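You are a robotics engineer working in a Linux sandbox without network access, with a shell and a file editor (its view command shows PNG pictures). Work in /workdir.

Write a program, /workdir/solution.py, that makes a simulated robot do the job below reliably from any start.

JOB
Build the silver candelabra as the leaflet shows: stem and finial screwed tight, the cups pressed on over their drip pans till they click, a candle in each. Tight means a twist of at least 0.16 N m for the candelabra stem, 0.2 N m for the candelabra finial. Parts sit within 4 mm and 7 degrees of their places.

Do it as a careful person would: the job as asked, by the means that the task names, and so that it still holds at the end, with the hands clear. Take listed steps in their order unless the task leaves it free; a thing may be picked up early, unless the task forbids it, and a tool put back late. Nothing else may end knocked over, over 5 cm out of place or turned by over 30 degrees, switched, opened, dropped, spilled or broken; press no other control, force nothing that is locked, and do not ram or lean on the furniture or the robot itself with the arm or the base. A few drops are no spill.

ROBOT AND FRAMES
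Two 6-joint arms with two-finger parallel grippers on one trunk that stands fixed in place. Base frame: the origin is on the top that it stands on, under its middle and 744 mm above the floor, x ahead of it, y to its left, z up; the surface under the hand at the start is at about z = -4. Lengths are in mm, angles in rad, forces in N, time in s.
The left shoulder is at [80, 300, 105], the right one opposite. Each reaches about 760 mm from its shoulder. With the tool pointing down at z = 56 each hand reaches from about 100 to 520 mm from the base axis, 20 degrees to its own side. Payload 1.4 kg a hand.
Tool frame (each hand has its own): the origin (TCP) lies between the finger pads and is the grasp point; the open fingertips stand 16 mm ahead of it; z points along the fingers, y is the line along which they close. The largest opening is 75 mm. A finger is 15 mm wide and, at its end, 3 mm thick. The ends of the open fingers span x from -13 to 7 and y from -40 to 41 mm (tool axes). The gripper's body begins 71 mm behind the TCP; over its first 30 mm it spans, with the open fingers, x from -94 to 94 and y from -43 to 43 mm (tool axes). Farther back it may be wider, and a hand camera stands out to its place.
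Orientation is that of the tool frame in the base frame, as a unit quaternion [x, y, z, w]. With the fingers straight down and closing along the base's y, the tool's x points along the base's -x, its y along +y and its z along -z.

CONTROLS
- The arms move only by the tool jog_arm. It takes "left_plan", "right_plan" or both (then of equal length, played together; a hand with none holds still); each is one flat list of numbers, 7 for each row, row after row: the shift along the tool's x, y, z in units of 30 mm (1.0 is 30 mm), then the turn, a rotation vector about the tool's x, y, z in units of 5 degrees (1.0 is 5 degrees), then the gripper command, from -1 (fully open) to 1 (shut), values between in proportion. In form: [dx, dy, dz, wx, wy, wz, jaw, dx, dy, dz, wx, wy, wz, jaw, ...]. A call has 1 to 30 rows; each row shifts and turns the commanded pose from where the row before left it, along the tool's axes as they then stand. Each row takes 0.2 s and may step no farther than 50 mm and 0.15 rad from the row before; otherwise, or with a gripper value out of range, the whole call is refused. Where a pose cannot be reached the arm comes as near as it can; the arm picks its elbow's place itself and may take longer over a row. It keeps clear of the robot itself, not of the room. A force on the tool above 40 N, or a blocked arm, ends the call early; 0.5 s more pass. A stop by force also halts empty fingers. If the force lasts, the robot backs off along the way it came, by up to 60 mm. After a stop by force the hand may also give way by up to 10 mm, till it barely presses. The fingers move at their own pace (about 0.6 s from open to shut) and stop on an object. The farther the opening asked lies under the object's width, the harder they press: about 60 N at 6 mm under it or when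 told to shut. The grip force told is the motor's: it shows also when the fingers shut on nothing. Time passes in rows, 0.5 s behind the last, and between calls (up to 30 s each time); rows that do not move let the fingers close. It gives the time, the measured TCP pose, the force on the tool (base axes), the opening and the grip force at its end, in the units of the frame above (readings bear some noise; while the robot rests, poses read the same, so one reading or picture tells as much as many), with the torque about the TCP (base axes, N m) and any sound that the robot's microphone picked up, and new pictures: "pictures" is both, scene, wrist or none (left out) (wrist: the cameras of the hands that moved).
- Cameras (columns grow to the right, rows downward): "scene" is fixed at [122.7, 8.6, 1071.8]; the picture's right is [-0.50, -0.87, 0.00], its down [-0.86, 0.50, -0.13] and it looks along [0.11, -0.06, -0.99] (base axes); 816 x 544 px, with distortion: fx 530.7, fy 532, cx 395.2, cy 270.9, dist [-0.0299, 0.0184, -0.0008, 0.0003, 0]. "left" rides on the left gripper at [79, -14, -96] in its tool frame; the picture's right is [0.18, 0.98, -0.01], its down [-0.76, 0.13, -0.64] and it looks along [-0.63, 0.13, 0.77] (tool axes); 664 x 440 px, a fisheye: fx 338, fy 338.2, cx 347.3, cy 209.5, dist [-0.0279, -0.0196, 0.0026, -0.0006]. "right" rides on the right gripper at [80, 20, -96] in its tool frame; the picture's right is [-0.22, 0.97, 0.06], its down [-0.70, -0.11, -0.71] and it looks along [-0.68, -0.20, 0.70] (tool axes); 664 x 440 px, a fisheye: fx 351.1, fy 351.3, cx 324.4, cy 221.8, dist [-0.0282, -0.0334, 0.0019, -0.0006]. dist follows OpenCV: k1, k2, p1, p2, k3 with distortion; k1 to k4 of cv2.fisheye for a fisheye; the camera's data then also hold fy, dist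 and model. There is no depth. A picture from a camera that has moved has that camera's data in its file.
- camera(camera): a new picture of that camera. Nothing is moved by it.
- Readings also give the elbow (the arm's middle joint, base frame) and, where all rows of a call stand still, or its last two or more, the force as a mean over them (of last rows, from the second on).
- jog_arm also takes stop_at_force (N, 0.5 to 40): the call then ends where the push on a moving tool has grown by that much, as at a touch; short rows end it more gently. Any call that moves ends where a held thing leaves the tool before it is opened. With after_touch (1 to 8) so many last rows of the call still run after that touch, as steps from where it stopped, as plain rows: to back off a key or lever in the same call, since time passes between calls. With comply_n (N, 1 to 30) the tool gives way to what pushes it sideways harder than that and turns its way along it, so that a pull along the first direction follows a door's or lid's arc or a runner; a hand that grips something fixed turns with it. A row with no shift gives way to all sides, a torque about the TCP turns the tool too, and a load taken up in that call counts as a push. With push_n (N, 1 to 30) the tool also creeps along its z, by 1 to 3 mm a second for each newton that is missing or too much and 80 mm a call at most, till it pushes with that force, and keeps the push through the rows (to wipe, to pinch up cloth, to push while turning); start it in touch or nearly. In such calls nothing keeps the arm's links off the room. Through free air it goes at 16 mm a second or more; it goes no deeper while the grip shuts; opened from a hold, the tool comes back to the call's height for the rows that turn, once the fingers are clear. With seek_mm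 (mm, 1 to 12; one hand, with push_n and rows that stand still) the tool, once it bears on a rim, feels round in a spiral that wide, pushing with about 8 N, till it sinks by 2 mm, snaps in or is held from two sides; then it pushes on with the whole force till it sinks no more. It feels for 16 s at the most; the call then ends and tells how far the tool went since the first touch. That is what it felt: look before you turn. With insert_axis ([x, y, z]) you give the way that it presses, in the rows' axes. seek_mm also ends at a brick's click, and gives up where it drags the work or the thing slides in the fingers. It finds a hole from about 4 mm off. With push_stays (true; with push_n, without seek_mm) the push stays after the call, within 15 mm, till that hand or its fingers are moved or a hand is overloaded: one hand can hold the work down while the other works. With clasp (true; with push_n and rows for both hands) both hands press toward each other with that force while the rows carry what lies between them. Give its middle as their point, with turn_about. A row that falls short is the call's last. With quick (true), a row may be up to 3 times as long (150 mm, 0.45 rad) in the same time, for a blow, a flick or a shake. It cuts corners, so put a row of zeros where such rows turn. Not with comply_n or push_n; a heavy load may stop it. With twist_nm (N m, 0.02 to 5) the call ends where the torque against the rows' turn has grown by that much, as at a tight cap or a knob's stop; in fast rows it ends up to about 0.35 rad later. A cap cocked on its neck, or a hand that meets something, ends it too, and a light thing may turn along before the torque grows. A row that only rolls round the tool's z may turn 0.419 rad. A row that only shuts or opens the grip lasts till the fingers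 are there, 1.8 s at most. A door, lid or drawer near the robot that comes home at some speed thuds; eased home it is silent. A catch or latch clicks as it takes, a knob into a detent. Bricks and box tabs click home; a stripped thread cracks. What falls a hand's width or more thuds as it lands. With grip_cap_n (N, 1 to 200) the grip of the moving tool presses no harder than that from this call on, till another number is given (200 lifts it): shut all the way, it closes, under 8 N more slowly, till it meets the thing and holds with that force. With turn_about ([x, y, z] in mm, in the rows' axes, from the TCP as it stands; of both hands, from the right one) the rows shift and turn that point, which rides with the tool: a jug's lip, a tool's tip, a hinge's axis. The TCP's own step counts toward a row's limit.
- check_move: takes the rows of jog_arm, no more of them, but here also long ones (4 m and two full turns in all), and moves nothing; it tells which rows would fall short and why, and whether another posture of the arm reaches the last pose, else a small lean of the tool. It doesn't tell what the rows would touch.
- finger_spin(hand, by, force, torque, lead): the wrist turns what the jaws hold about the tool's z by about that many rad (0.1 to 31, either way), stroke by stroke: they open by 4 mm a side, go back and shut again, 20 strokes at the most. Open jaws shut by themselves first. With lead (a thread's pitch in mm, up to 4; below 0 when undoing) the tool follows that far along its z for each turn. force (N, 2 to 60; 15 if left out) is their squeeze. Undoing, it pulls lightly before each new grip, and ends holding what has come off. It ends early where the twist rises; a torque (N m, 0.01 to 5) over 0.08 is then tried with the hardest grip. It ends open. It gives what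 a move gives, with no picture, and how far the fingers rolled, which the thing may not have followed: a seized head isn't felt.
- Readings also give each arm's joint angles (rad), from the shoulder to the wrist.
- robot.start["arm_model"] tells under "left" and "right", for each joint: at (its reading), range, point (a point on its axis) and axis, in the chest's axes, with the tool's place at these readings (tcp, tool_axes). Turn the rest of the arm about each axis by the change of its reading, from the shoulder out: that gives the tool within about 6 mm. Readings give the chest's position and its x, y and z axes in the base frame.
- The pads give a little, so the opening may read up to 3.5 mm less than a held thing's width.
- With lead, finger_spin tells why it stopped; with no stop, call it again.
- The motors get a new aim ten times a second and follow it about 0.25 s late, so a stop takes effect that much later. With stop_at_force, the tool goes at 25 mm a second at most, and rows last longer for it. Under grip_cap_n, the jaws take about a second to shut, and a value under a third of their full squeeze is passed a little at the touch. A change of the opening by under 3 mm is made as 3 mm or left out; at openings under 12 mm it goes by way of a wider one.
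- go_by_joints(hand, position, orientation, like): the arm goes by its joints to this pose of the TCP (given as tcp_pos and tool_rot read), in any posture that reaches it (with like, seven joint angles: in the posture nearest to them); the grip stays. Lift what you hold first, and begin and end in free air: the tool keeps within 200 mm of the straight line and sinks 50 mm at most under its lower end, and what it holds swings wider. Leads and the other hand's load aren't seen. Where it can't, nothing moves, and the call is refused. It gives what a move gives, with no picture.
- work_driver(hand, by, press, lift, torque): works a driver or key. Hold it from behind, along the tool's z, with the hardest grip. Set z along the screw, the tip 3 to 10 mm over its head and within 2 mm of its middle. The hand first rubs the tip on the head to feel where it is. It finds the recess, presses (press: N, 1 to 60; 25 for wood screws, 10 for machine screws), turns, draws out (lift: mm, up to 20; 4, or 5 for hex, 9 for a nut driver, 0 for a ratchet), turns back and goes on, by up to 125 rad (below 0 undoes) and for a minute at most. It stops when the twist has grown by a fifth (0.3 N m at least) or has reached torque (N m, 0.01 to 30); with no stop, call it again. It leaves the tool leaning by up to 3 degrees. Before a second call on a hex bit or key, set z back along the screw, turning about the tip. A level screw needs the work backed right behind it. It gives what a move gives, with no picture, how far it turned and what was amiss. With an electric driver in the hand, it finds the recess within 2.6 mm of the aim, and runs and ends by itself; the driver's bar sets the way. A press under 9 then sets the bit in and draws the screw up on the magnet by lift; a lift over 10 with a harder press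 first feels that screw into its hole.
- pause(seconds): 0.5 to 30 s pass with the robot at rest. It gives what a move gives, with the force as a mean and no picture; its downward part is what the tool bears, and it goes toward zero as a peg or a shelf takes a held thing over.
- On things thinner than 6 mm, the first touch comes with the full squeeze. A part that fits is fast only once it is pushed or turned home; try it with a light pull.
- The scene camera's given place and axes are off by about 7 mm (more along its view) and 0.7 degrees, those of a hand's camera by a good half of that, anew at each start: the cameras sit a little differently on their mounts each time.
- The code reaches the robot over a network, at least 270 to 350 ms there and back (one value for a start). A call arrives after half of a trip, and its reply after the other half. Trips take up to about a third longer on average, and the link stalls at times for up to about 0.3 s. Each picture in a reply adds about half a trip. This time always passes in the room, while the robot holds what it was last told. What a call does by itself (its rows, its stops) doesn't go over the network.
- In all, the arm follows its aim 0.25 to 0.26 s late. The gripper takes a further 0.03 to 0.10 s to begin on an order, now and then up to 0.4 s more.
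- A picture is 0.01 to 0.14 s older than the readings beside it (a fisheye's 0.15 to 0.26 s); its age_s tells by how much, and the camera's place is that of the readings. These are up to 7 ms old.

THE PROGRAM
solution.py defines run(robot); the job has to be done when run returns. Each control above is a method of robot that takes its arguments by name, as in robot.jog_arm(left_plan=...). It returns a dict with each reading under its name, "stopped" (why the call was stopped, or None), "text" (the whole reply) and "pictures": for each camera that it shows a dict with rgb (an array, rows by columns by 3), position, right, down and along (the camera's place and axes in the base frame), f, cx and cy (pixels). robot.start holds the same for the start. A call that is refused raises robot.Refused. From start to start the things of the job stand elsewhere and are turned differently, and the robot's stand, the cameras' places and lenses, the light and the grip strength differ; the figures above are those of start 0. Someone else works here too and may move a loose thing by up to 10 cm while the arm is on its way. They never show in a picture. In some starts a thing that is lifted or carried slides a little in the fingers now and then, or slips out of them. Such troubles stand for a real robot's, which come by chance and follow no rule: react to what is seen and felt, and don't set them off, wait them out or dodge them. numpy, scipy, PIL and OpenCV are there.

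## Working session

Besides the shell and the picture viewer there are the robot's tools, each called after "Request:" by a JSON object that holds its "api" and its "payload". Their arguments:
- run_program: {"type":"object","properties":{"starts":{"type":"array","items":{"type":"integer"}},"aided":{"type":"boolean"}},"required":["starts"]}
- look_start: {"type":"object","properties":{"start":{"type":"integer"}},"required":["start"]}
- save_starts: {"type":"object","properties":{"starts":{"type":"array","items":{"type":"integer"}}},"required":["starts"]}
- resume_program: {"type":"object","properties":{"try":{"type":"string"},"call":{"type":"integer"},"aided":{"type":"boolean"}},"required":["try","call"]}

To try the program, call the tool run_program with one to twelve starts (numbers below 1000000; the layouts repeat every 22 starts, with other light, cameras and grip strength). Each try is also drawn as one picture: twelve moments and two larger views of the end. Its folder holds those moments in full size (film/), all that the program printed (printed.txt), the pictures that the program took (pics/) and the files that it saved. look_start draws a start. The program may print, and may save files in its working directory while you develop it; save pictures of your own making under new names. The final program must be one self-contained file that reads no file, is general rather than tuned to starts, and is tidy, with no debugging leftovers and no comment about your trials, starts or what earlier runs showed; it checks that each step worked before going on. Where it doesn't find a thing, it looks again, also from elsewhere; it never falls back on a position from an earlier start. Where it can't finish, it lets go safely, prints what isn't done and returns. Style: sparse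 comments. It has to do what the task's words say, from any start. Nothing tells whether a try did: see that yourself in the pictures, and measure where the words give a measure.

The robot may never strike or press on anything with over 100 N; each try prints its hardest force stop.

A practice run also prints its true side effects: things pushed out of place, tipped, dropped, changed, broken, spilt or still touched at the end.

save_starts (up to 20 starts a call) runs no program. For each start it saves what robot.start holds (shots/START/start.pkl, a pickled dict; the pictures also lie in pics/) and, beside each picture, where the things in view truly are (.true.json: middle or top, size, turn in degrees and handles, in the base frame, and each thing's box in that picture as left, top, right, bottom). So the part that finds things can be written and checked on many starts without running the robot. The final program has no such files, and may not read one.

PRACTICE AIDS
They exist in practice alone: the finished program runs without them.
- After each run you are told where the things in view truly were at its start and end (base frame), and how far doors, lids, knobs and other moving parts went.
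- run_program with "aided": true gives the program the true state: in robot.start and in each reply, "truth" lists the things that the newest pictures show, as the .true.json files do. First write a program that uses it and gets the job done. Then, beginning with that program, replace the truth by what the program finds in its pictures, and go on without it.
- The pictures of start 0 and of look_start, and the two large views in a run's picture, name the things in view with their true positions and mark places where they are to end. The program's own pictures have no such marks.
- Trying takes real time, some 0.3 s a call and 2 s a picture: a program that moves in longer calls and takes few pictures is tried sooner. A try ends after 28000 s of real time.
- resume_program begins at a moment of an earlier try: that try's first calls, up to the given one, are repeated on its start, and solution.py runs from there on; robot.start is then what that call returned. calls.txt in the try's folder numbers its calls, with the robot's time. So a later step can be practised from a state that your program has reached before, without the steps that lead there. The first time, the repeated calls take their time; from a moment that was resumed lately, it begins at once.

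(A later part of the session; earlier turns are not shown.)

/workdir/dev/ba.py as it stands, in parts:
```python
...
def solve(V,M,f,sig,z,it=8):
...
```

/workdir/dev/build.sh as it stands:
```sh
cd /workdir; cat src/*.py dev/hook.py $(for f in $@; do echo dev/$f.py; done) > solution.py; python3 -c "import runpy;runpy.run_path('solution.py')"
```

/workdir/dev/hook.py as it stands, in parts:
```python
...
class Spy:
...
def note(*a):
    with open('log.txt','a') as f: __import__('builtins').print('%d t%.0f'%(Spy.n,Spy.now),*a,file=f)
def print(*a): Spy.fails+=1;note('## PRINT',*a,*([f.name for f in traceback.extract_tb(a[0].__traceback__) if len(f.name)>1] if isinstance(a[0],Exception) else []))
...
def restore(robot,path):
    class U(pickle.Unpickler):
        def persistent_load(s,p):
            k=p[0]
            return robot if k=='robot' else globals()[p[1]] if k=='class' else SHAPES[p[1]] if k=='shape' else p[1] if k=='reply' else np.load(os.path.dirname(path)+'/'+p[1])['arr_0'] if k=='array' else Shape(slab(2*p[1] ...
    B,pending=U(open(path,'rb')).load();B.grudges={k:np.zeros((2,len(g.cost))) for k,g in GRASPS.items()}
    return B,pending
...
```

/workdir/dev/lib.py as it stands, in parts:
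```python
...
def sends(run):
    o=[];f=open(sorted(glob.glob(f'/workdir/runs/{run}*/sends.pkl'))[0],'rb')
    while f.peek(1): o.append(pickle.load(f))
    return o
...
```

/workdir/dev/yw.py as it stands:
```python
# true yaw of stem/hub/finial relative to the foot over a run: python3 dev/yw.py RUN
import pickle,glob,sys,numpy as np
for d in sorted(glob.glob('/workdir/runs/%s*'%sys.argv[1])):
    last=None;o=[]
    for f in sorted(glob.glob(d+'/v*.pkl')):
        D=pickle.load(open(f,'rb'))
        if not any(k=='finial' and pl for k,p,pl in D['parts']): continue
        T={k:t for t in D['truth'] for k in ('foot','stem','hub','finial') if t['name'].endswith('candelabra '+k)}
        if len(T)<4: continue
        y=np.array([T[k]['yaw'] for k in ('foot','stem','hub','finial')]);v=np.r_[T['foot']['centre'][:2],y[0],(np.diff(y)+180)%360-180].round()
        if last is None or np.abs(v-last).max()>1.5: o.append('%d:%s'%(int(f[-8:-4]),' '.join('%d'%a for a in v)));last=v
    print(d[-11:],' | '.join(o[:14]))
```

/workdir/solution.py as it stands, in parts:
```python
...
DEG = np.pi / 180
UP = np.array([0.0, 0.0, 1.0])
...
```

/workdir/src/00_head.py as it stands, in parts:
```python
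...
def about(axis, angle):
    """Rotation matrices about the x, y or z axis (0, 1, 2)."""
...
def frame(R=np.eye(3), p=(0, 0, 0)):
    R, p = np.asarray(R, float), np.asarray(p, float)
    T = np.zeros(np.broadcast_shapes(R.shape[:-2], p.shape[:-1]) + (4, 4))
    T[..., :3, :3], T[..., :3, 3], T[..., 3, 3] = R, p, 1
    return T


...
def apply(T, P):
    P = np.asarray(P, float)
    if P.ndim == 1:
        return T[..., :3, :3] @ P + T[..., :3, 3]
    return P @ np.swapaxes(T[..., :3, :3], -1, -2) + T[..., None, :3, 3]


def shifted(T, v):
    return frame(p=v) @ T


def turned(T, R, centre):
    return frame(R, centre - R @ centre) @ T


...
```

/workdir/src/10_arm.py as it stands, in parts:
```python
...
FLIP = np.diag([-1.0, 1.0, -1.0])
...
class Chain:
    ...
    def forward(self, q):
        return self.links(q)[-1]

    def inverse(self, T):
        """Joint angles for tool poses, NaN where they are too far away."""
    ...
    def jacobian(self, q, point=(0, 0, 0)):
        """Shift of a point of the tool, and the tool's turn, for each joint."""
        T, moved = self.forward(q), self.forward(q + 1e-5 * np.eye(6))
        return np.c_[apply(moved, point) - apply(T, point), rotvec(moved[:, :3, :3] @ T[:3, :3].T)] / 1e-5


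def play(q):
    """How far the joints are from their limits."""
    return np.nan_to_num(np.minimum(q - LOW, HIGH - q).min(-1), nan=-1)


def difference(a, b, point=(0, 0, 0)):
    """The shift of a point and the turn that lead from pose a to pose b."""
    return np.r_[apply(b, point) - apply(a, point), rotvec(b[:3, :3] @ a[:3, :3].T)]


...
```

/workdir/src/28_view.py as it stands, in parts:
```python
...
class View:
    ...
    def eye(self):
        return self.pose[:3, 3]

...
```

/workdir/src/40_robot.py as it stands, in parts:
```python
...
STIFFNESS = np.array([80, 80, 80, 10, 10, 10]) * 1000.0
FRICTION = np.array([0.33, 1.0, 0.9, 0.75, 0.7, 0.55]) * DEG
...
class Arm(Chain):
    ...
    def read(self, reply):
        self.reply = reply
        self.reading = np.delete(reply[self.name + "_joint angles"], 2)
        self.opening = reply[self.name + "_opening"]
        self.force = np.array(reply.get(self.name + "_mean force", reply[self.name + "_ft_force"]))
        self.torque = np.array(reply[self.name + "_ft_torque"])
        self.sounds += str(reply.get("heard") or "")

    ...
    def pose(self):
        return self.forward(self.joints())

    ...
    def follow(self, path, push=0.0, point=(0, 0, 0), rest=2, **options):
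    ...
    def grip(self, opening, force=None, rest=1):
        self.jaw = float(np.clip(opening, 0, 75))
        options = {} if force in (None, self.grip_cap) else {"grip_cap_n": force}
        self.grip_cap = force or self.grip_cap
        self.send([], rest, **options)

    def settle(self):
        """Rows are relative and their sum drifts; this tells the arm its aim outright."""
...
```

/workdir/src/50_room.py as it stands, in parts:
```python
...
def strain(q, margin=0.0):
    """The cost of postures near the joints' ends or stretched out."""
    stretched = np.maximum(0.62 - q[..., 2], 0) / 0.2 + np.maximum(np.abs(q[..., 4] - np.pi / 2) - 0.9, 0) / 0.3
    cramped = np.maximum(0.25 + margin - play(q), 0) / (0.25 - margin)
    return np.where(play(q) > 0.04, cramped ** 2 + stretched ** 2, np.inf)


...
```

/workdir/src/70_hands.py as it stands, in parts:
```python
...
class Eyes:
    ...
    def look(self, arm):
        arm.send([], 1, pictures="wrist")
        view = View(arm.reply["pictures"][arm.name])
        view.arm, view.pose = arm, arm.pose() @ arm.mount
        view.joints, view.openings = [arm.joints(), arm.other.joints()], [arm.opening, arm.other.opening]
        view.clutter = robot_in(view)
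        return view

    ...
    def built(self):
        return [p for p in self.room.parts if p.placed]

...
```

```bash
cd /workdir && ls runs/027_start2 | grep -v -E '^(f|v|s)[0-9]{4}|^a[0-9a-f]{8}'; cat dev/lg.sh; tail -50 runs/027_start2/log.txt | cut -c1-170
```

```text
calls.txt
film
film.png
log.txt
pics
printed.txt
sends.pkl
solution.py
# lg.sh RUN START FROM TO [grep -v pattern]
awk -v a=$3 -v b=$4 '$1>=a && $1<=b' /workdir/runs/$(printf %03d $1)_start$2*/log.txt | sed -E 's/ t[0-9]+ +/ /; s/ +/ /g; s/\[ /[/g; s/ \]/]/g; s/\.([] ])/\1/g; s/candelabra //; s/\.0,/,/g' | grep -Ev "${5:-zzz}" | cut -c1-130
986 t2274 # carry cup [ 210. -468.   21.] r 4 0.2 0.3 seat [409. -66. 164.] lean 40
992 t2305    pick r cup 0.28 [ 1.  -3.   0.9] [ 0.9 -1.4  4.9]
996 t2313    find_hold r cup 0.35 [ 1.2 -0.5 -0.5] [ 0.6 -0.2 -0.2]
996 t2313    picked 24.8
996 t2313    insert
1003 t2332    find_hold r cup 0.39 [ 0.5 -0.1 -0.1] [-0.7  0.3 -0.2]
1003 t2332    anchor r host12 0.28 [-0.4  2.9 -1.5] [-0.6 -0.1  0.3]
1003 t2332    anchor r host2 0.34 [ 0.2  0.  -0.2] [ 0.2  0.2 -0.3]
1003 t2332    anchor l host12 0.28 [-1.2  0.  -0.3] [0.2 0.1 0.2]
1003 t2332    anchor l host2 0.22 [-0.5  0.4  0.5] [0.2 0.  0.1]
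1003 t2332    gauge rl cup 0.27 [ 0.9 -0.2 -0.4] [0.6 1.  0.5]
1007 t2339    find_hold r cup 0.34 [-1.   0.4 -0.1] [ 0.  -1.3  0. ]
1007 t2339    anchor r host12 0.27 [-0.1 -2.   2.6] [-0.3  0.4  0.6]
1007 t2339    anchor r host2 0.31 [-0.3 -0.1  0.1] [-0.   0.4 -0.1]
1007 t2339    anchor l host12 0.27 [ 0.4  0.1 -0.4] [0.2 0.  0.2]
1007 t2339    anchor l host2 0.24 [-0.2  0.2  0.4] [ 0.4 -0.1 -0.1]
1007 t2339    gauge rl cup 0.27 [-0.  -0.2 -0. ] [ 0.1 -0.1 -0.1]
1012 t2347    start [-2.4 -0.7 15.5] tilt [ 0.1 -8.1 -1.5] F [ 0.1 -0.1 -0.6]
1013 t2349    landed [-3.1  1.5 11.6] tilt [ 0.2 -7.1 -0. ] F [1.3 1.2 1.6]
1014 t2351    slid [-0.3  1.4  8.1] tilt [ 0.1 -5.9  0.3] F [-3.  -1.7 -3.2]
1015 t2354    upright [-0.5  1.8 -0.3] tilt [ 0.4  0.4 -0.2] F [-2.8 -3.9 -1.7]
1016 t2356    sink 0 [ 0.4  2.3 -1.2] tilt [-0.   0.  -0.2] F [2.9 2.1 4.3]
1018 t2358    find_hold r cup 0.39 [ 0.1 -0.1  0.1] [-0.2  1.1 -0.2]
1018 t2358    anchor r host12 0.25 [-1.   1.6 -2.2] [-0.5  0.6  0.4]
1018 t2358    anchor r host2 0.30 [ 0.4 -0.1 -0.2] [-0.3  0.8  0.3]
1018 t2358    anchor l host12 0.27 [ 0.9  0.3 -1.3] [-0.   0.3  0.2]
1018 t2358    anchor l host2 0.27 [-1.   0.3 -0.6] [ 0.2 -0.1  0. ]
1018 t2358    gauge rl cup 0.33 [ 0.5 -0.2 -0. ] [ 0.3 -0.2  0.4]
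1018 t2358    seen [-0.4  0.3  1.2] tilt [ 0.6  0.6 -0. ] F [2.7 2.9 4.4]
1019 t2361    press 6 [0.2 0.3 0.7] tilt [0.3 0.7 0.4] F [0.5 0.2 4.1]
1020 t2362    press 10 [-0.3  1.7 -0.8] tilt [0.6 0.9 0.5] F [0.7 0.3 5.6]
1021 t2364 !! {'right hand out of reach, approached as far as the arm can': 'row 1 (row 1: the arm would meet the other arm; short by 18.0 mm and 0.07 rad)'}
1021 t2364 ## PRINT the right arm stopped: row 1 (row 1: the arm would meet the other arm; short by 18.0 mm and 0.07 rad) build install carry insert press follow send sen
1021 t2364 # recover
1028 t2382    find_hold r cup 0.40 [ 0.2  0.3 -0.1] [-0.5  0.1 -0.1]
1034 t2392    put_down r cup 0.39 [ 0.7  0.6 -0.7] [-1.4  0.5  3.9]
1047 t2428    peek [ 337.7 -130.5  140. ] [1039, 1042, 1047]
1047 t2428    refit llr host12 0.28 [-0.5 -0.8 -0.4] [0.  0.  1.3]
1047 t2428    inspect llr pan 0.36 [ 0.3 -0.4 -0.3] [-1.1  0.2 -0.8]
1047 t2428    inspect llr pan 0.39 [-0.4  1.   0.5] [0.3 0.8 0.2]
1047 t2428    inspect llr pan 0.38 [-1.5 -0.6 -0.2] [-1.7  0.3  0.3]
1047 t2428    inspect llr pan 0.40 [ 0.4 -0.4 -0.2] [ 0.3  0.7 -0.1]
1047 t2428    inspect llr hub 0.34 [-0.3 -0.2  0.2] [ 1.   0.3 -0.4]
1047 t2428    inspect llr stem 0.25 [-0.2 -0.1 -0.3] [-0.4  0.   0.4]
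1047 t2428    inspect llr arm 0.30 [ 0.9 -0.   0.2] [-0.1  0.6  0.5]
1047 t2428    inspect llr arm 0.26 [-1.4  0.7  0. ] [ 0.2 -0.9  0. ]
1047 t2428    inspect llr arm 0.30 [ 0.3 -0.1  0.5] [-0.3 -0.6 -0.6]
1047 t2428    inspect llr finial 0.21 [ 0.1 -0.1  0.3] [-0.3 -0.1  0. ]
1047 t2428    inspect llr arm 0.25 [0.9 0.5 0.1] [-1.2 -0.7 -1.5]
1047 t2428 # end real 3439 busy 3137 cpu 224 mem 363
```

```bash
cd /workdir && grep -E " (stop|more|stroke)" runs/027_start3/log.txt | cut -c1-150 | awk 'NR>=10 && NR<=22'; grep -E " (stop|more) " runs/027_start{2,11,15}/log.txt | cut -c10-170 | head -24
```

```text
206 t538 l more [264.3   9.3  85.2] lag [-1.1 -0.5  0.6 -0.5 -3.4 -4. ] F [-1.5 -2.4  2.3] [ 30 -15  46] o 28.1
207 t540 l stroke 90 [263.8   8.4  85.3] lag [-0.3 -0.2 -0.1  0.2 -0.4 -0.2] F [0.9 0.8 0.2] [ 10  -7 -27] o 28.1
213 t550 l stop [259.2  -2.5  84.6] lag [0. 0. 0. 0. 0. 0.] F [-3.7  3.4 -3.5] [-32 -41 -12] o 28.3
214 t553 l more [257.5  -2.8  85. ] lag [ 0.1 -3.   3.7 -4.7  1.  -6.4] F [-1.1 -5.9  3. ] [44 18 49] o 28.1
215 t554 l stroke 5 [257.   -2.1  84.9] lag [-0.1 -1.   1.  -1.7  0.  -2.3] F [-0.2  2.3 -1.9] [ 14  27 -34] o 28.1
298 t732 l stroke 135 [264.3   6.6 190.4] lag [-0.3  1.1 -0.5  1.  -1.2 -1.5] F [-2.6  1.5 -0.7] [ 10 -21   8] o 25.6
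303 t748 l stroke 135 [264.6   7.1 189.9] lag [-0.2  1.5 -1.1  1.5 -1.1 -1.5] F [-3.1  0.2 -0.7] [22 -8  5] o 25.6
308 t764 l stroke 135 [264.1   6.7 189.7] lag [-0.3  1.3 -0.7  1.2 -1.2 -1.5] F [-3.7  1.   0.5] [ 19 -13   6] o 25.6
313 t778 l stroke 135 [264.2   6.8 188.6] lag [-0.5  1.3 -0.8  1.4 -1.6 -1.9] F [-2.4  1.3 -0.1] [24 -7  2] o 25.6
318 t794 l stroke 135 [263.8   6.4 188. ] lag [-0.3  1.3 -0.9  1.4 -1.  -1.5] F [-2.4  0.3 -0.6] [11 -3  8] o 25.6
323 t810 l stroke 135 [264.    6.6 188. ] lag [-0.5  1.3 -0.7  1.2 -1.5 -1.8] F [-1.8  1.   1.4] [24  3  6] o 25.6
328 t825 l stroke 135 [264.3   6.5 187.8] lag [-0.2  1.4 -0.9  1.4 -0.7 -1.5] F [-2.1  0.5 -0.8] [12  3  7] o 25.5
333 t840 l stroke 135 [264.    6.4 187. ] lag [-0.3  1.5 -1.   1.6 -1.1 -1.8] F [-3.   1.8 -1.5] [ 2 -4  7] o 25.6
start2/log.txt:204 t530 r stop [ 334.8 -132.8   84. ] lag [0. 0. 0. 0. 0. 0.] F [-1.1 -0.3  1.3] [ -3   7 -22] o 28.1
start2/log.txt:205 t532 r more [ 333.  -131.9   84.6] lag [ 0.8  1.  -1.1  0.7  2.9  3.7] F [-1.9 -4.9  0.5] [43 18 53] o 28.1
start2/log.txt:212 t544 r stop [ 341.5 -136.    84.2] lag [0. 0. 0. 0. 0. 0.] F [-5.6 -2.3 -1.3] [ 22 -46 -25] o 28.4
start2/log.txt:213 t547 r more [ 341.4 -137.7   84.4] lag [-0.2 -2.9  3.3 -4.4 -1.2  5.9] F [ 5.8 -1.3  3.2] [-16  46  67] o 28.1
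start2/log.txt:517 t1224 r stop [ 335.3 -129.5  183.5] lag [0. 0. 0. 0. 0. 0.] F [0.5 0.3 1.8] [ 33 -12 -11] o 25.6
start2/log.txt:518 t1227 r more [ 334.9 -129.   183.2] lag [ 0.3  1.8 -1.9  2.3  1.1  3.9] F [-0.9 -3.2 -0.1] [12 10 33] o 25.6
start2/log.txt:525 t1240 r stop [ 339.2 -135.2  183.5] lag [0. 0. 0. 0. 0. 0.] F [-3.9 -0.1  0. ] [  5 -34 -35] o 25.6
start2/log.txt:526 t1242 r more [ 338.4 -134.3  183.8] lag [ 0.4 -2.4  2.6 -3.5  1.7  6. ] F [ 3.9 -0.1  3.1] [-5  6 33] o 25.6
start11/log.txt:188 t475 r stop [ 366.  -108.6   79.9] lag [0. 0. 0. 0. 0. 0.] F [ 0.1  2.2 -1.1] [-12   9 -33] o 28.2
start11/log.txt:189 t477 r more [ 365.2 -107.9   79.3] lag [ 0.9 -1.1  1.  -0.9  3.5  4.1] F [ 3.2 -0.5  0.4] [18 12 31] o 28.2
start11/log.txt:196 t488 r stop [ 372.2 -110.4   81.4] lag [0. 0. 0. 0. 0. 0.] F [-3.2 -1.4 -1.5] [  7 -27 -35] o 28.1
start11/log.txt:197 t491 r more [ 371.8 -109.7   81.7] lag [-0.  -3.   3.8 -4.9  1.   5.9] F [4.7 0.7 3. ] [-22  41  57] o 28.1
start11/log.txt:365 t917 r stop [ 368.7 -111.   180.2] lag [0. 0. 0. 0. 0. 0.] F [-3.6 -0.5  0.1] [  9 -16 -31] o 25.7
start11/log.txt:366 t920 r more [ 367.4 -110.3  180.6] lag [ 0.7 -2.4  2.3 -3.5  2.3  5. ] F [ 3.8 -0.3  2.5] [-11   5  37] o 25.5
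start11/log.txt:373 t929 r stop [ 369.3 -110.7  180.8] lag [0. 0. 0. 0. 0. 0.] F [-5.2 -0.1  0.7] [  8 -33 -36] o 25.7
start11/log.txt:374 t931 r more [ 367.8 -110.   181.3] lag [ 0.7 -2.9  3.  -4.6  2.5  6.5] F [4.2 0.2 2.9] [-9 20 28] o 25.7
start15/log.txt:206 t514 r stop [ 369.2 -196.9   77.3] lag [0. 0. 0. 0. 0. 0.] F [-0.8  1.   0.1] [  8   1 -32] o 28.1
start15/log.txt:207 t517 r more [ 368.9 -196.6   77.4] lag [ 1.2 -1.   0.9 -0.9  3.3  4. ] F [ 4.4 -1.6  0.2] [27 38 34] o 28.1
start15/log.txt:214 t528 r stop [ 369.9 -199.1   78.4] lag [0. 0. 0. 0. 0. 0.] F [-4.6 -0.1  1. ] [  5 -53 -29] o 28.1
start15/log.txt:215 t530 r more [ 370.7 -199.    77.8] lag [-0.2 -2.7  2.9 -3.6 -1.1  5.6] F [ 3.3 -0.9  2. ] [-6  8 66] o 28.1
start15/log.txt:433 t1068 r stop [ 366.2 -194.1  179.1] lag [0. 0. 0. 0. 0. 0.] F [0.2 0.6 1.1] [ 24 -21 -27] o 25.5
start15/log.txt:434 t1070 r more [ 366.4 -193.6  179.3] lag [ 0.4  2.1 -2.3  3.3  1.3  5.1] F [-1.4 -3.6  0.2] [27  1 39] o 25.5
start15/log.txt:441 t1082 r stop [ 369.7 -200.9  178.6] lag [0. 0. 0. 0. 0. 0.] F [-2.9  0.4  0.6] [  1 -10 -34] o 25.5
start15/log.txt:442 t1085 r more [ 368.9 -200.   179.1] lag [ 0.5 -2.2  2.9 -3.9  1.9  6.6] F [ 3.5 -0.7  3.1] [-5  2 30] o 25.5
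```

```bash
cd /workdir && cat > /tmp/t.py <<'EOF'
exec(open('/workdir/dev/lib.py').read())
for run,ns in (('027_start11',(188,189,190,196,197,198,360,365,366,367,373,374,375)),('027_start2',(517,518,519,525,526,527,1019,1020))):
  for s in sends(run):
    if s['n'] in ns:
        c=Chain(s['h']);lag=s['aim']-s['read'];J=c.jacobian(s['q'])
        w=np.linalg.solve(J,STIFFNESS*np.sign(lag)*np.maximum(np.abs(lag)-FRICTION,0))/[1,1,1,1000,1000,1000]
        print(s['n'],s['by'],(lag/DEG).round(1),'model',-w[:3].round(1),-w[3:],'read',s['F'],s['M'],'q',(s['read']/DEG).round(1)[3:],'g',s['g'])
EOF
OMP_NUM_THREADS=1 python3 /tmp/t.py | sed -E 's/ +/ /g'; sed -n '366,378p' runs/027_start11/calls.txt | cut -c1-250
```

```text
188 swing [0. 0. 0. 0. 0. 0.] model [ 0. -0. 0.] [ 0. -0. 0.] read [ 0.1 2.2 -1.1] [-0.12 0.09 -0.33] q [20.3 85. -9.2] g 56.7
189 screw [ 0.9 -1.1 1. -0.9 3.5 4.1] model [ 3.6 -4. 0.4] [0.53 0.68 1.18] read [ 3.22 -0.47 0.44] [0.18 0.12 0.31] q [20.2 87.1 -6.9] g 57.2
190 screw [ 0.1 0.1 -0. 0. 0.3 0.2] model [ 0. -0. 0.] [ 0. -0. 0.] read [-0.1 0.3 0.6] [ 0.06 -0.06 -0.36] q [20.2 86.5 -7.4] g 57.2
196 swing [0. 0. 0. 0. 0. 0.] model [ 0. -0. 0.] [ 0. -0. 0.] read [-3.2 -1.4 -1.5] [ 0.07 -0.27 -0.35] q [ 71.3 49.5 -96.7] g 56.6
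197 screw [-0. -3. 3.8 -4.9 1. 5.9] model [34.5 1. 13.1] [-2.03 8.05 6.27] read [4.69 0.72 2.97] [-0.22 0.41 0.57] q [ 69. 49.4 -94.1] g 56.8
198 screw [-0.1 -0.6 0.9 -1.6 -0.2 1.5] model [ 0.8 -0.8 0.7] [0.02 0.29 0.41] read [-3.7 0.7 -2.6] [-0.12 0.03 -0.34] q [ 70.6 49.4 -95.9] g 56.9
360 swing [ 0.6 1.4 -1.1 1.8 0.6 1.8] model [-1.1 -4.8 -2.5] [ 0.9 -0.78 0.97] read [-1. -3.3 -0.6] [0.16 0.04 0.24] q [ 77.3 126.7 66.4] g 57.1
365 swing [0. 0. 0. 0. 0. 0.] model [ 0. -0. 0.] [0. 0. 0.] read [-3.6 -0.5 0.1] [ 0.09 -0.16 -0.31] q [ 76.1 51.2 -74. ] g 57.1
366 screw [ 0.7 -2.4 2.3 -3.5 2.3 5. ] model [19.8 -2.3 12.7] [-1.59 4.8 4. ] read [ 3.77 -0.27 2.5 ] [-0.11 0.05 0.37] q [ 73. 51.4 -70.5] g 56.8
367 screw [ 0.2 -1. 1.1 -1.5 -0. 1.7] model [ 1.9 -0.7 1.9] [-0.22 0.51 0.59] read [-3. -0.4 0.7] [ 0.04 -0.06 -0.3 ] q [ 74.7 51.2 -72.5] g 56.7
373 swing [0. 0. 0. 0. 0. 0.] model [ 0. -0. 0.] [0. 0. 0.] read [-5.2 -0.1 0.7] [ 0.08 -0.33 -0.36] q [ 78.9 50.7 -77.3] g 56.4
374 screw [ 0.7 -2.9 3. -4.6 2.5 6.5] model [29.2 -2.5 19.1] [-2.38 6.97 5.81] read [4.23 0.2 2.86] [-0.09 0.2 0.28] q [ 76.7 50.4 -75.2] g 57.0
375 screw [ 0.3 -1. 1.1 -1.6 0.2 2.1] model [ 2.1 -1. 2. ] [-0.18 0.54 0.71] read [-2.2 1.1 -0.4] [-0.13 0.35 -0.34] q [ 78.5 50. -77.6] g 56.9
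517 swing [0. 0. 0. 0. 0. 0.] model [ 0. -0. 0.] [0. 0. 0.] read [0.5 0.3 1.8] [ 0.33 -0.12 -0.11] q [ 76.8 114. 65.8] g 58.0
518 screw [ 0.3 1.8 -1.9 2.3 1.1 3.9] model [-5.8 -9.5 -8.6] [ 1.97 -2.21 1.67] read [-0.9 -3.18 -0.09] [0.12 0.1 0.33] q [ 79. 114.7 69.6] g 58.6
519 screw [-0.2 -0. 0. -0. -0.3 -0.2] model [ 0. -0. 0.] [0. 0. 0.] read [2.5 1.6 3. ] [ 0.07 0.08 -0.25] q [ 79. 114.7 69.4] g 58.1
525 swing [0. 0. 0. 0. 0. 0.] model [ 0. -0. 0.] [0. 0. 0.] read [-3.9 -0.1 0. ] [ 0.05 -0.34 -0.35] q [ 79.8 58.9 -69.6] g 57.4
526 screw [ 0.4 -2.4 2.6 -3.5 1.7 6. ] model [19.6 0.5 15. ] [-1.65 4.92 3.04] read [ 3.88 -0.05 3.12] [-0.05 0.06 0.33] q [ 78.7 59. -67.8] g 57.9
527 screw [ 0.1 -0.4 0.4 -0.7 -0. 1.4] model [ 0.2 -0.5 -0. ] [0.06 0.03 0.18] read [-3.2 1. -0.1] [ 0.01 0.09 -0.37] q [ 79.6 58.8 -69.6] g 57.6
1019 press [-0. 1.5 1.1 2.9 -1.6 0.5] model [-1.1 -1.6 -0.9] [ 0.39 -0.8 0.29] read [0.53 0.23 4.12] [ 0. -0.06 -0.03] q [ 60.8 114.7 38.1] g 58.4
1020 press [ 0. 2.6 2.1 4.4 -2.4 0.1] model [-0.6 -0.9 3.9] [ 0.26 -0.52 0.18] read [0.69 0.31 5.62] [-0.07 -0.02 0. ] q [ 60.9 114.4 38.1] g 57.4
366 919.6 s jog_arm
367 920.9 s jog_arm
368 922.1 s jog_arm
369 923.2 s go_by_joints
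370 924.9 s jog_arm
371 926.0 s go_by_joints
372 927.2 s jog_arm
373 928.7 s jog_arm
374 931.4 s jog_arm
375 932.7 s jog_arm
376 934.0 s jog_arm
377 935.1 s go_by_joints
378 938.3 s jog_arm
```

```bash
cd /workdir && ls runs/027_start11/s0*.pkl | xargs -n1 basename | tr '\n' ' '
cat > dev/xe.py <<'EOF'
def run(robot):
    robot=Spy(robot);B,_=restore(robot,'/workdir/runs/027_start11/s0275.pkl');Spy.n=364
    for a in B.arms: a.read(robot.start);a.aim=a.reading.copy();a.jaw=a.opening
    a=B.arms[1];a.part=None;a.grip(40);a.settle();c=B.built()[-1].pose[:3,3]*0+a.pose()[:3,3]+a.pose()[:3,2]*7;T0=a.pose()
    def go(t): a.follow([a.inverse(turned(T0,about(2,-t*DEG),c))],rest=2)
    def tell(t,pic=True):
        if pic: B.look(a)
        Y={k:x['yaw'] for x in Spy.truth for k in ('foot','stem','hub','finial') if x['name'].endswith('candelabra '+k)}
        note(t,'%.1f'%(-difference(T0,a.pose())[5]/DEG),'F',a.force,'M',(a.torque*100).round(),Y if pic else '')
    for t in (-3,-6,-4,-2,0): go(t);tell(t,False)
    a.grip(0,200);tell(0)
    for t in [*range(2,46,2),*range(42,20,-2)]: go(t);tell(t)
EOF
sh dev/build.sh xe
```

```text
s0103.pkl s0112.pkl s0138.pkl s0203.pkl s0212.pkl s0239.pkl s0250.pkl s0275.pkl s0380.pkl s0400.pkl s0409.pkl s0432.pkl s0441.pkl s0464.pkl s0473.pkl s0496.pkl s0505.pkl s0531.pkl s0549.pkl s0559.pkl s0583.pkl s0602.pkl s0611.pkl s0634.pkl s0644.pkl s0670.pkl s0679.pkl s0700.pkl s0719.pkl s0729.pkl s0757.pkl s0778.pkl s0799.pkl s0820.pkl 
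```

Request:
{"api": "resume_program", "payload": {"try": "027_start11", "call": 364, "aided": true}}

```text
start 11: the program ran to its end; ended at 1021 s after 75 calls; force stops 0; side effects: candelabra finial is still touched; picture: runs/029_start11/film.png
truly, at the start (base frame, mm): candelabra foot middle [370.0, -104.0, 19.0], turned 98.0 degrees; candelabra hub middle [253.0, -135.0, 7.0], turned 56.0 degrees; candelabra arm middle [174.0, 59.0, 7.0], turned -106.0 degrees; drip pan middle [191.0, -273.0, 17.0], turned -106.0 degrees; red candle middle [168.0, -423.0, 51.0], turned 37.0 degrees; candelabra arm middle [554.0, 165.0, 8.0], turned -34.0 degrees; drip pan middle [270.0, -285.0, 17.0], turned -64.0 degrees; red candle middle [247.0, -435.0, 51.0], turned -75.0 degrees; candelabra arm middle [204.0, 197.0, 8.0], turned 148.0 degrees; drip pan middle [350.0, -297.0, 17.0], turned -154.0 degrees; red candle middle [333.0, -421.0, 51.0], turned 96.0 degrees; candelabra arm middle [420.0, 70.0, 12.0], turned 36.0 degrees; drip pan middle [429.0, -310.0, 17.0], turned -99.0 degrees; red candle middle [405.0, -460.0, 51.0], turned -173.0 degrees; candelabra stem middle [501.0, 16.0, 14.0], turned -136.0 degrees; candelabra finial middle [293.0, 352.0, 17.0], turned 97.0 degrees
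truly, at the end (base frame, mm): candelabra foot middle [370.0, -107.0, 19.0], turned 93.0 degrees; candelabra hub middle [369.0, -107.0, 126.0], turned 25.0 degrees; candelabra arm middle [174.0, 59.0, 7.0], turned -106.0 degrees; drip pan middle [191.0, -273.0, 17.0], turned -106.0 degrees; candelabra arm middle [554.0, 165.0, 8.0], turned -34.0 degrees; drip pan middle [270.0, -285.0, 17.0], turned -64.0 degrees; red candle middle [247.0, -435.0, 51.0], turned -75.0 degrees; candelabra arm middle [204.0, 197.0, 8.0], turned 148.0 degrees; red candle middle [333.0, -421.0, 51.0], turned 96.0 degrees; candelabra arm middle [420.0, 70.0, 12.0], turned 36.0 degrees; drip pan middle [429.0, -310.0, 17.0], turned -99.0 degrees; red candle middle [405.0, -460.0, 51.0], turned -173.0 degrees; candelabra stem middle [370.0, -107.0, 89.0], turned 51.0 degrees; candelabra finial middle [370.0, -107.0, 171.0], turned 107.0 degrees; candle cup middle [91.0, -140.0, 9.0], turned 90.0 degrees; candle cup middle [354.0, -220.0, 9.0], turned -39.0 degrees
```

```bash
cd /workdir && cat runs/029_start11/log.txt | sed -E 's/ +/ /g; s/\.0//g' | cut -c9-150
```

```text
 -3 -2.6 F [-3.6 -0.6 -2.3] M [-3. -2. -2.] 
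 -6 -5.4 F [-6.3 -1.1 -1.8] M [-7. -1. 1.] 
 -4 -4.4 F [2.9 0.3 2. ] M [3. 7. 2.] 
 -2 -2.5 F [3.9 0.8 1.8] M [0. 4. 4.] 
 0 -0.5 F [3.6 0.6 2. ] M [4. 1. 3.] 
 0 -0.2 F [4. 0.8 2.1] M [ 3. 7. 10.] {'foot': 94, 'hub': 16, 'stem': 38, 'finial': 107}
 2 1.4 F [4.8 0.7 2.4] M [ 0. 13. 18.] {'foot': 94, 'hub': 15, 'stem': 38, 'finial': 106}
 4 2.4 F [3.1 0. 1.3] M [ 12. -20. 22.] {'foot': 94, 'hub': 14, 'stem': 37, 'finial': 104}
 6 4.8 F [3.3 0.6 1.5] M [11. -7. 23.] {'foot': 94, 'hub': 14, 'stem': 37, 'finial': 102}
 8 6.9 F [ 2.9 -0.2 2. ] M [ 9. -3. 26.] {'foot': 94, 'hub': 14, 'stem': 37, 'finial': 101}
 10 8.6 F [3. 0.2 1.6] M [ 2. -12. 26.] {'foot': 94, 'hub': 13, 'stem': 37, 'finial': 101}
 12 10.3 F [2.9 0.6 1.4] M [ 4. -21. 25.] {'foot': 94, 'hub': 13, 'stem': 37, 'finial': 100}
 14 12.2 F [ 3. -0.6 1.8] M [ 4. -2. 24.] {'foot': 94, 'hub': 13, 'stem': 37, 'finial': 100}
 16 14 F [2.6 1.1 1.2] M [ -8. -14. 31.] {'foot': 94, 'hub': 13, 'stem': 37, 'finial': 99}
 18 16 F [ 3.5 -0.3 1.6] M [ 8. -6. 33.] {'foot': 94, 'hub': 12, 'stem': 37, 'finial': 98}
 20 17.7 F [ 3.5 -0.2 1.7] M [ 8. 2. 32.] {'foot': 94, 'hub': 12, 'stem': 37, 'finial': 97}
 22 19.8 F [ 3.5 -0.7 1.3] M [ 5. 2. 41.] {'foot': 94, 'hub': 12, 'stem': 37, 'finial': 96}
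 24 21.7 F [2.4 0.4 0.5] M [ -7. -15. 40.] {'foot': 94, 'hub': 11, 'stem': 37, 'finial': 95}
 26 24 F [ 3.7 -0.8 1.6] M [ 7. 5. 48.] {'foot': 94, 'hub': 10, 'stem': 36, 'finial': 93}
 28 25.6 F [ 2.1 -1.1 1.4] M [ 5. -7. 43.] {'foot': 93, 'hub': 10, 'stem': 36, 'finial': 93}
 30 27.3 F [ 2.8 -0.9 0.8] M [ 2. -13. 41.] {'foot': 93, 'hub': 9, 'stem': 36, 'finial': 92}
 32 29.2 F [1.9 0.5 0.8] M [ -4. -24. 45.] {'foot': 93, 'hub': 9, 'stem': 36, 'finial': 91}
 34 32 F [ 3.5 -0.4 1.2] M [ 0. 2. 39.] {'foot': 93, 'hub': 9, 'stem': 36, 'finial': 91}
 36 33.8 F [3.1 0.9 0.9] M [-8. 0. 36.] {'foot': 93, 'hub': 8, 'stem': 36, 'finial': 90}
 38 36.4 F [ 3.5 -0.2 1.5] M [-1. 6. 32.] {'foot': 93, 'hub': 8, 'stem': 36, 'finial': 90}
 40 38 F [4. 0. 1.5] M [ 2. 5. 34.] {'foot': 93, 'hub': 8, 'stem': 36, 'finial': 90}
 42 39.8 F [ 4.3 -0.3 1.5] M [ 6. 10. 42.] {'foot': 93, 'hub': 8, 'stem': 36, 'finial': 89}
 44 41.7 F [ 4.3 -0.2 1.4] M [ 8. 16. 46.] {'foot': 93, 'hub': 7, 'stem': 36, 'finial': 89}
 42 41.9 F [-3.8 0.2 -0.7] M [-19. -30. -8.] {'foot': 93, 'hub': 7, 'stem': 36, 'finial': 89}
 40 40.9 F [-3.3 0.6 0.1] M [-13. -9. -30.] {'foot': 93, 'hub': 8, 'stem': 36, 'finial': 90}
 38 38.6 F [-3.3 0.7 -0.2] M [-12. -15. -28.] {'foot': 93, 'hub': 10, 'stem': 38, 'finial': 92}
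1 36 36.7 F [-3.7 0.9 -0.1] M [-11. -11. -26.] {'foot': 93, 'hub': 12, 'stem': 40, 'finial': 94}
4 34 34.5 F [-3.9 1.3 0.1] M [-21. -13. -26.] {'foot': 93, 'hub': 14, 'stem': 41, 'finial': 96}
7 32 32.4 F [-3.5 1.2 0.1] M [-17. -18. -26.] {'foot': 93, 'hub': 16, 'stem': 43, 'finial': 98}
9 30 30.8 F [-3.2 0.8 0. ] M [ -3. -1. -26.] {'foot': 93, 'hub': 17, 'stem': 44, 'finial': 99}
2 28 28.5 F [-2.3 1.8 -0.2] M [-17. 2. -23.] {'foot': 93, 'hub': 19, 'stem': 46, 'finial': 102}
5 26 26.5 F [-3.2 1. -0. ] M [-12. 8. -18.] {'foot': 93, 'hub': 21, 'stem': 48, 'finial': 103}
8 24 24.2 F [-3.5 0.8 -0.1] M [ -2. -13. -18.] {'foot': 93, 'hub': 23, 'stem': 50, 'finial': 106}
0 22 22.6 F [-3.5 1.1 -0.1] M [-17. 3. -21.] {'foot': 93, 'hub': 25, 'stem': 51, 'finial': 107}
```

```bash
cd /workdir
cat > /tmp/t.py <<'EOF'
exec(open('/workdir/dev/lib.py').read())
print([max(s['g'] for s in sends('027_start%d'%k)) for k in (0,2,3,11,14,15)],max(s['g'] for s in sends('025_start8')))
c=Chain('right')
for r in (130,170,220,280,340,400,450,500,550,600):
    o=[]
    for lean in (10,18,25,32,40,50,60):
        R=about(2,np.arange(24)*15*DEG)@about(1,-lean*DEG)@FLIP
        T=frame(R,c.base*[1,1,0]+[r,0,190])@frame(p=(-1,0,-16))
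        Q=c.inverse(np.array([T,shifted(T,30*UP)]));q=np.nan_to_num(Q[0])
        Jz=(apply(c.forward(q[:,None]+1e-5*np.eye(6)),16*UP)[...,2]-apply(c.forward(q),16*UP)[:,None,2])/1e-5
        P=q-30*Jz/STIFFNESS
        cost=strain(Q).max(0)+np.where(play(P)>0,0,np.inf);k=cost.argmin();o.append('%d:%.1f@%d'%(lean,cost[k],k*15) if cost[k]<20 else '-')
    print(r,*o)
EOF
OMP_NUM_THREADS=1 python3 /tmp/t.py
```

```text
[60.7, 59.1, 56.1, 57.7, 58.7, 50.7] 54.2
130 - - - - - - -
170 - - - - - - 60:0.0@15
220 - 18:0.7@0 25:0.1@0 32:0.0@0 40:0.0@0 50:0.0@0 60:0.0@0
280 - 18:0.5@0 25:0.0@0 32:0.0@0 40:0.0@0 50:0.0@0 60:0.0@0
340 - 18:0.7@0 25:0.0@0 32:0.0@0 40:0.0@0 50:0.0@0 60:0.0@0
400 - - 25:0.1@0 32:0.0@0 40:0.0@0 50:0.0@0 60:0.0@0
450 - - - 32:0.0@0 40:0.0@0 50:0.0@0 60:0.0@0
500 - - - - 40:0.0@0 50:0.0@0 60:0.0@0
550 - - - - - 50:0.0@0 60:0.0@0
600 - - - - - - 60:0.0@0
```

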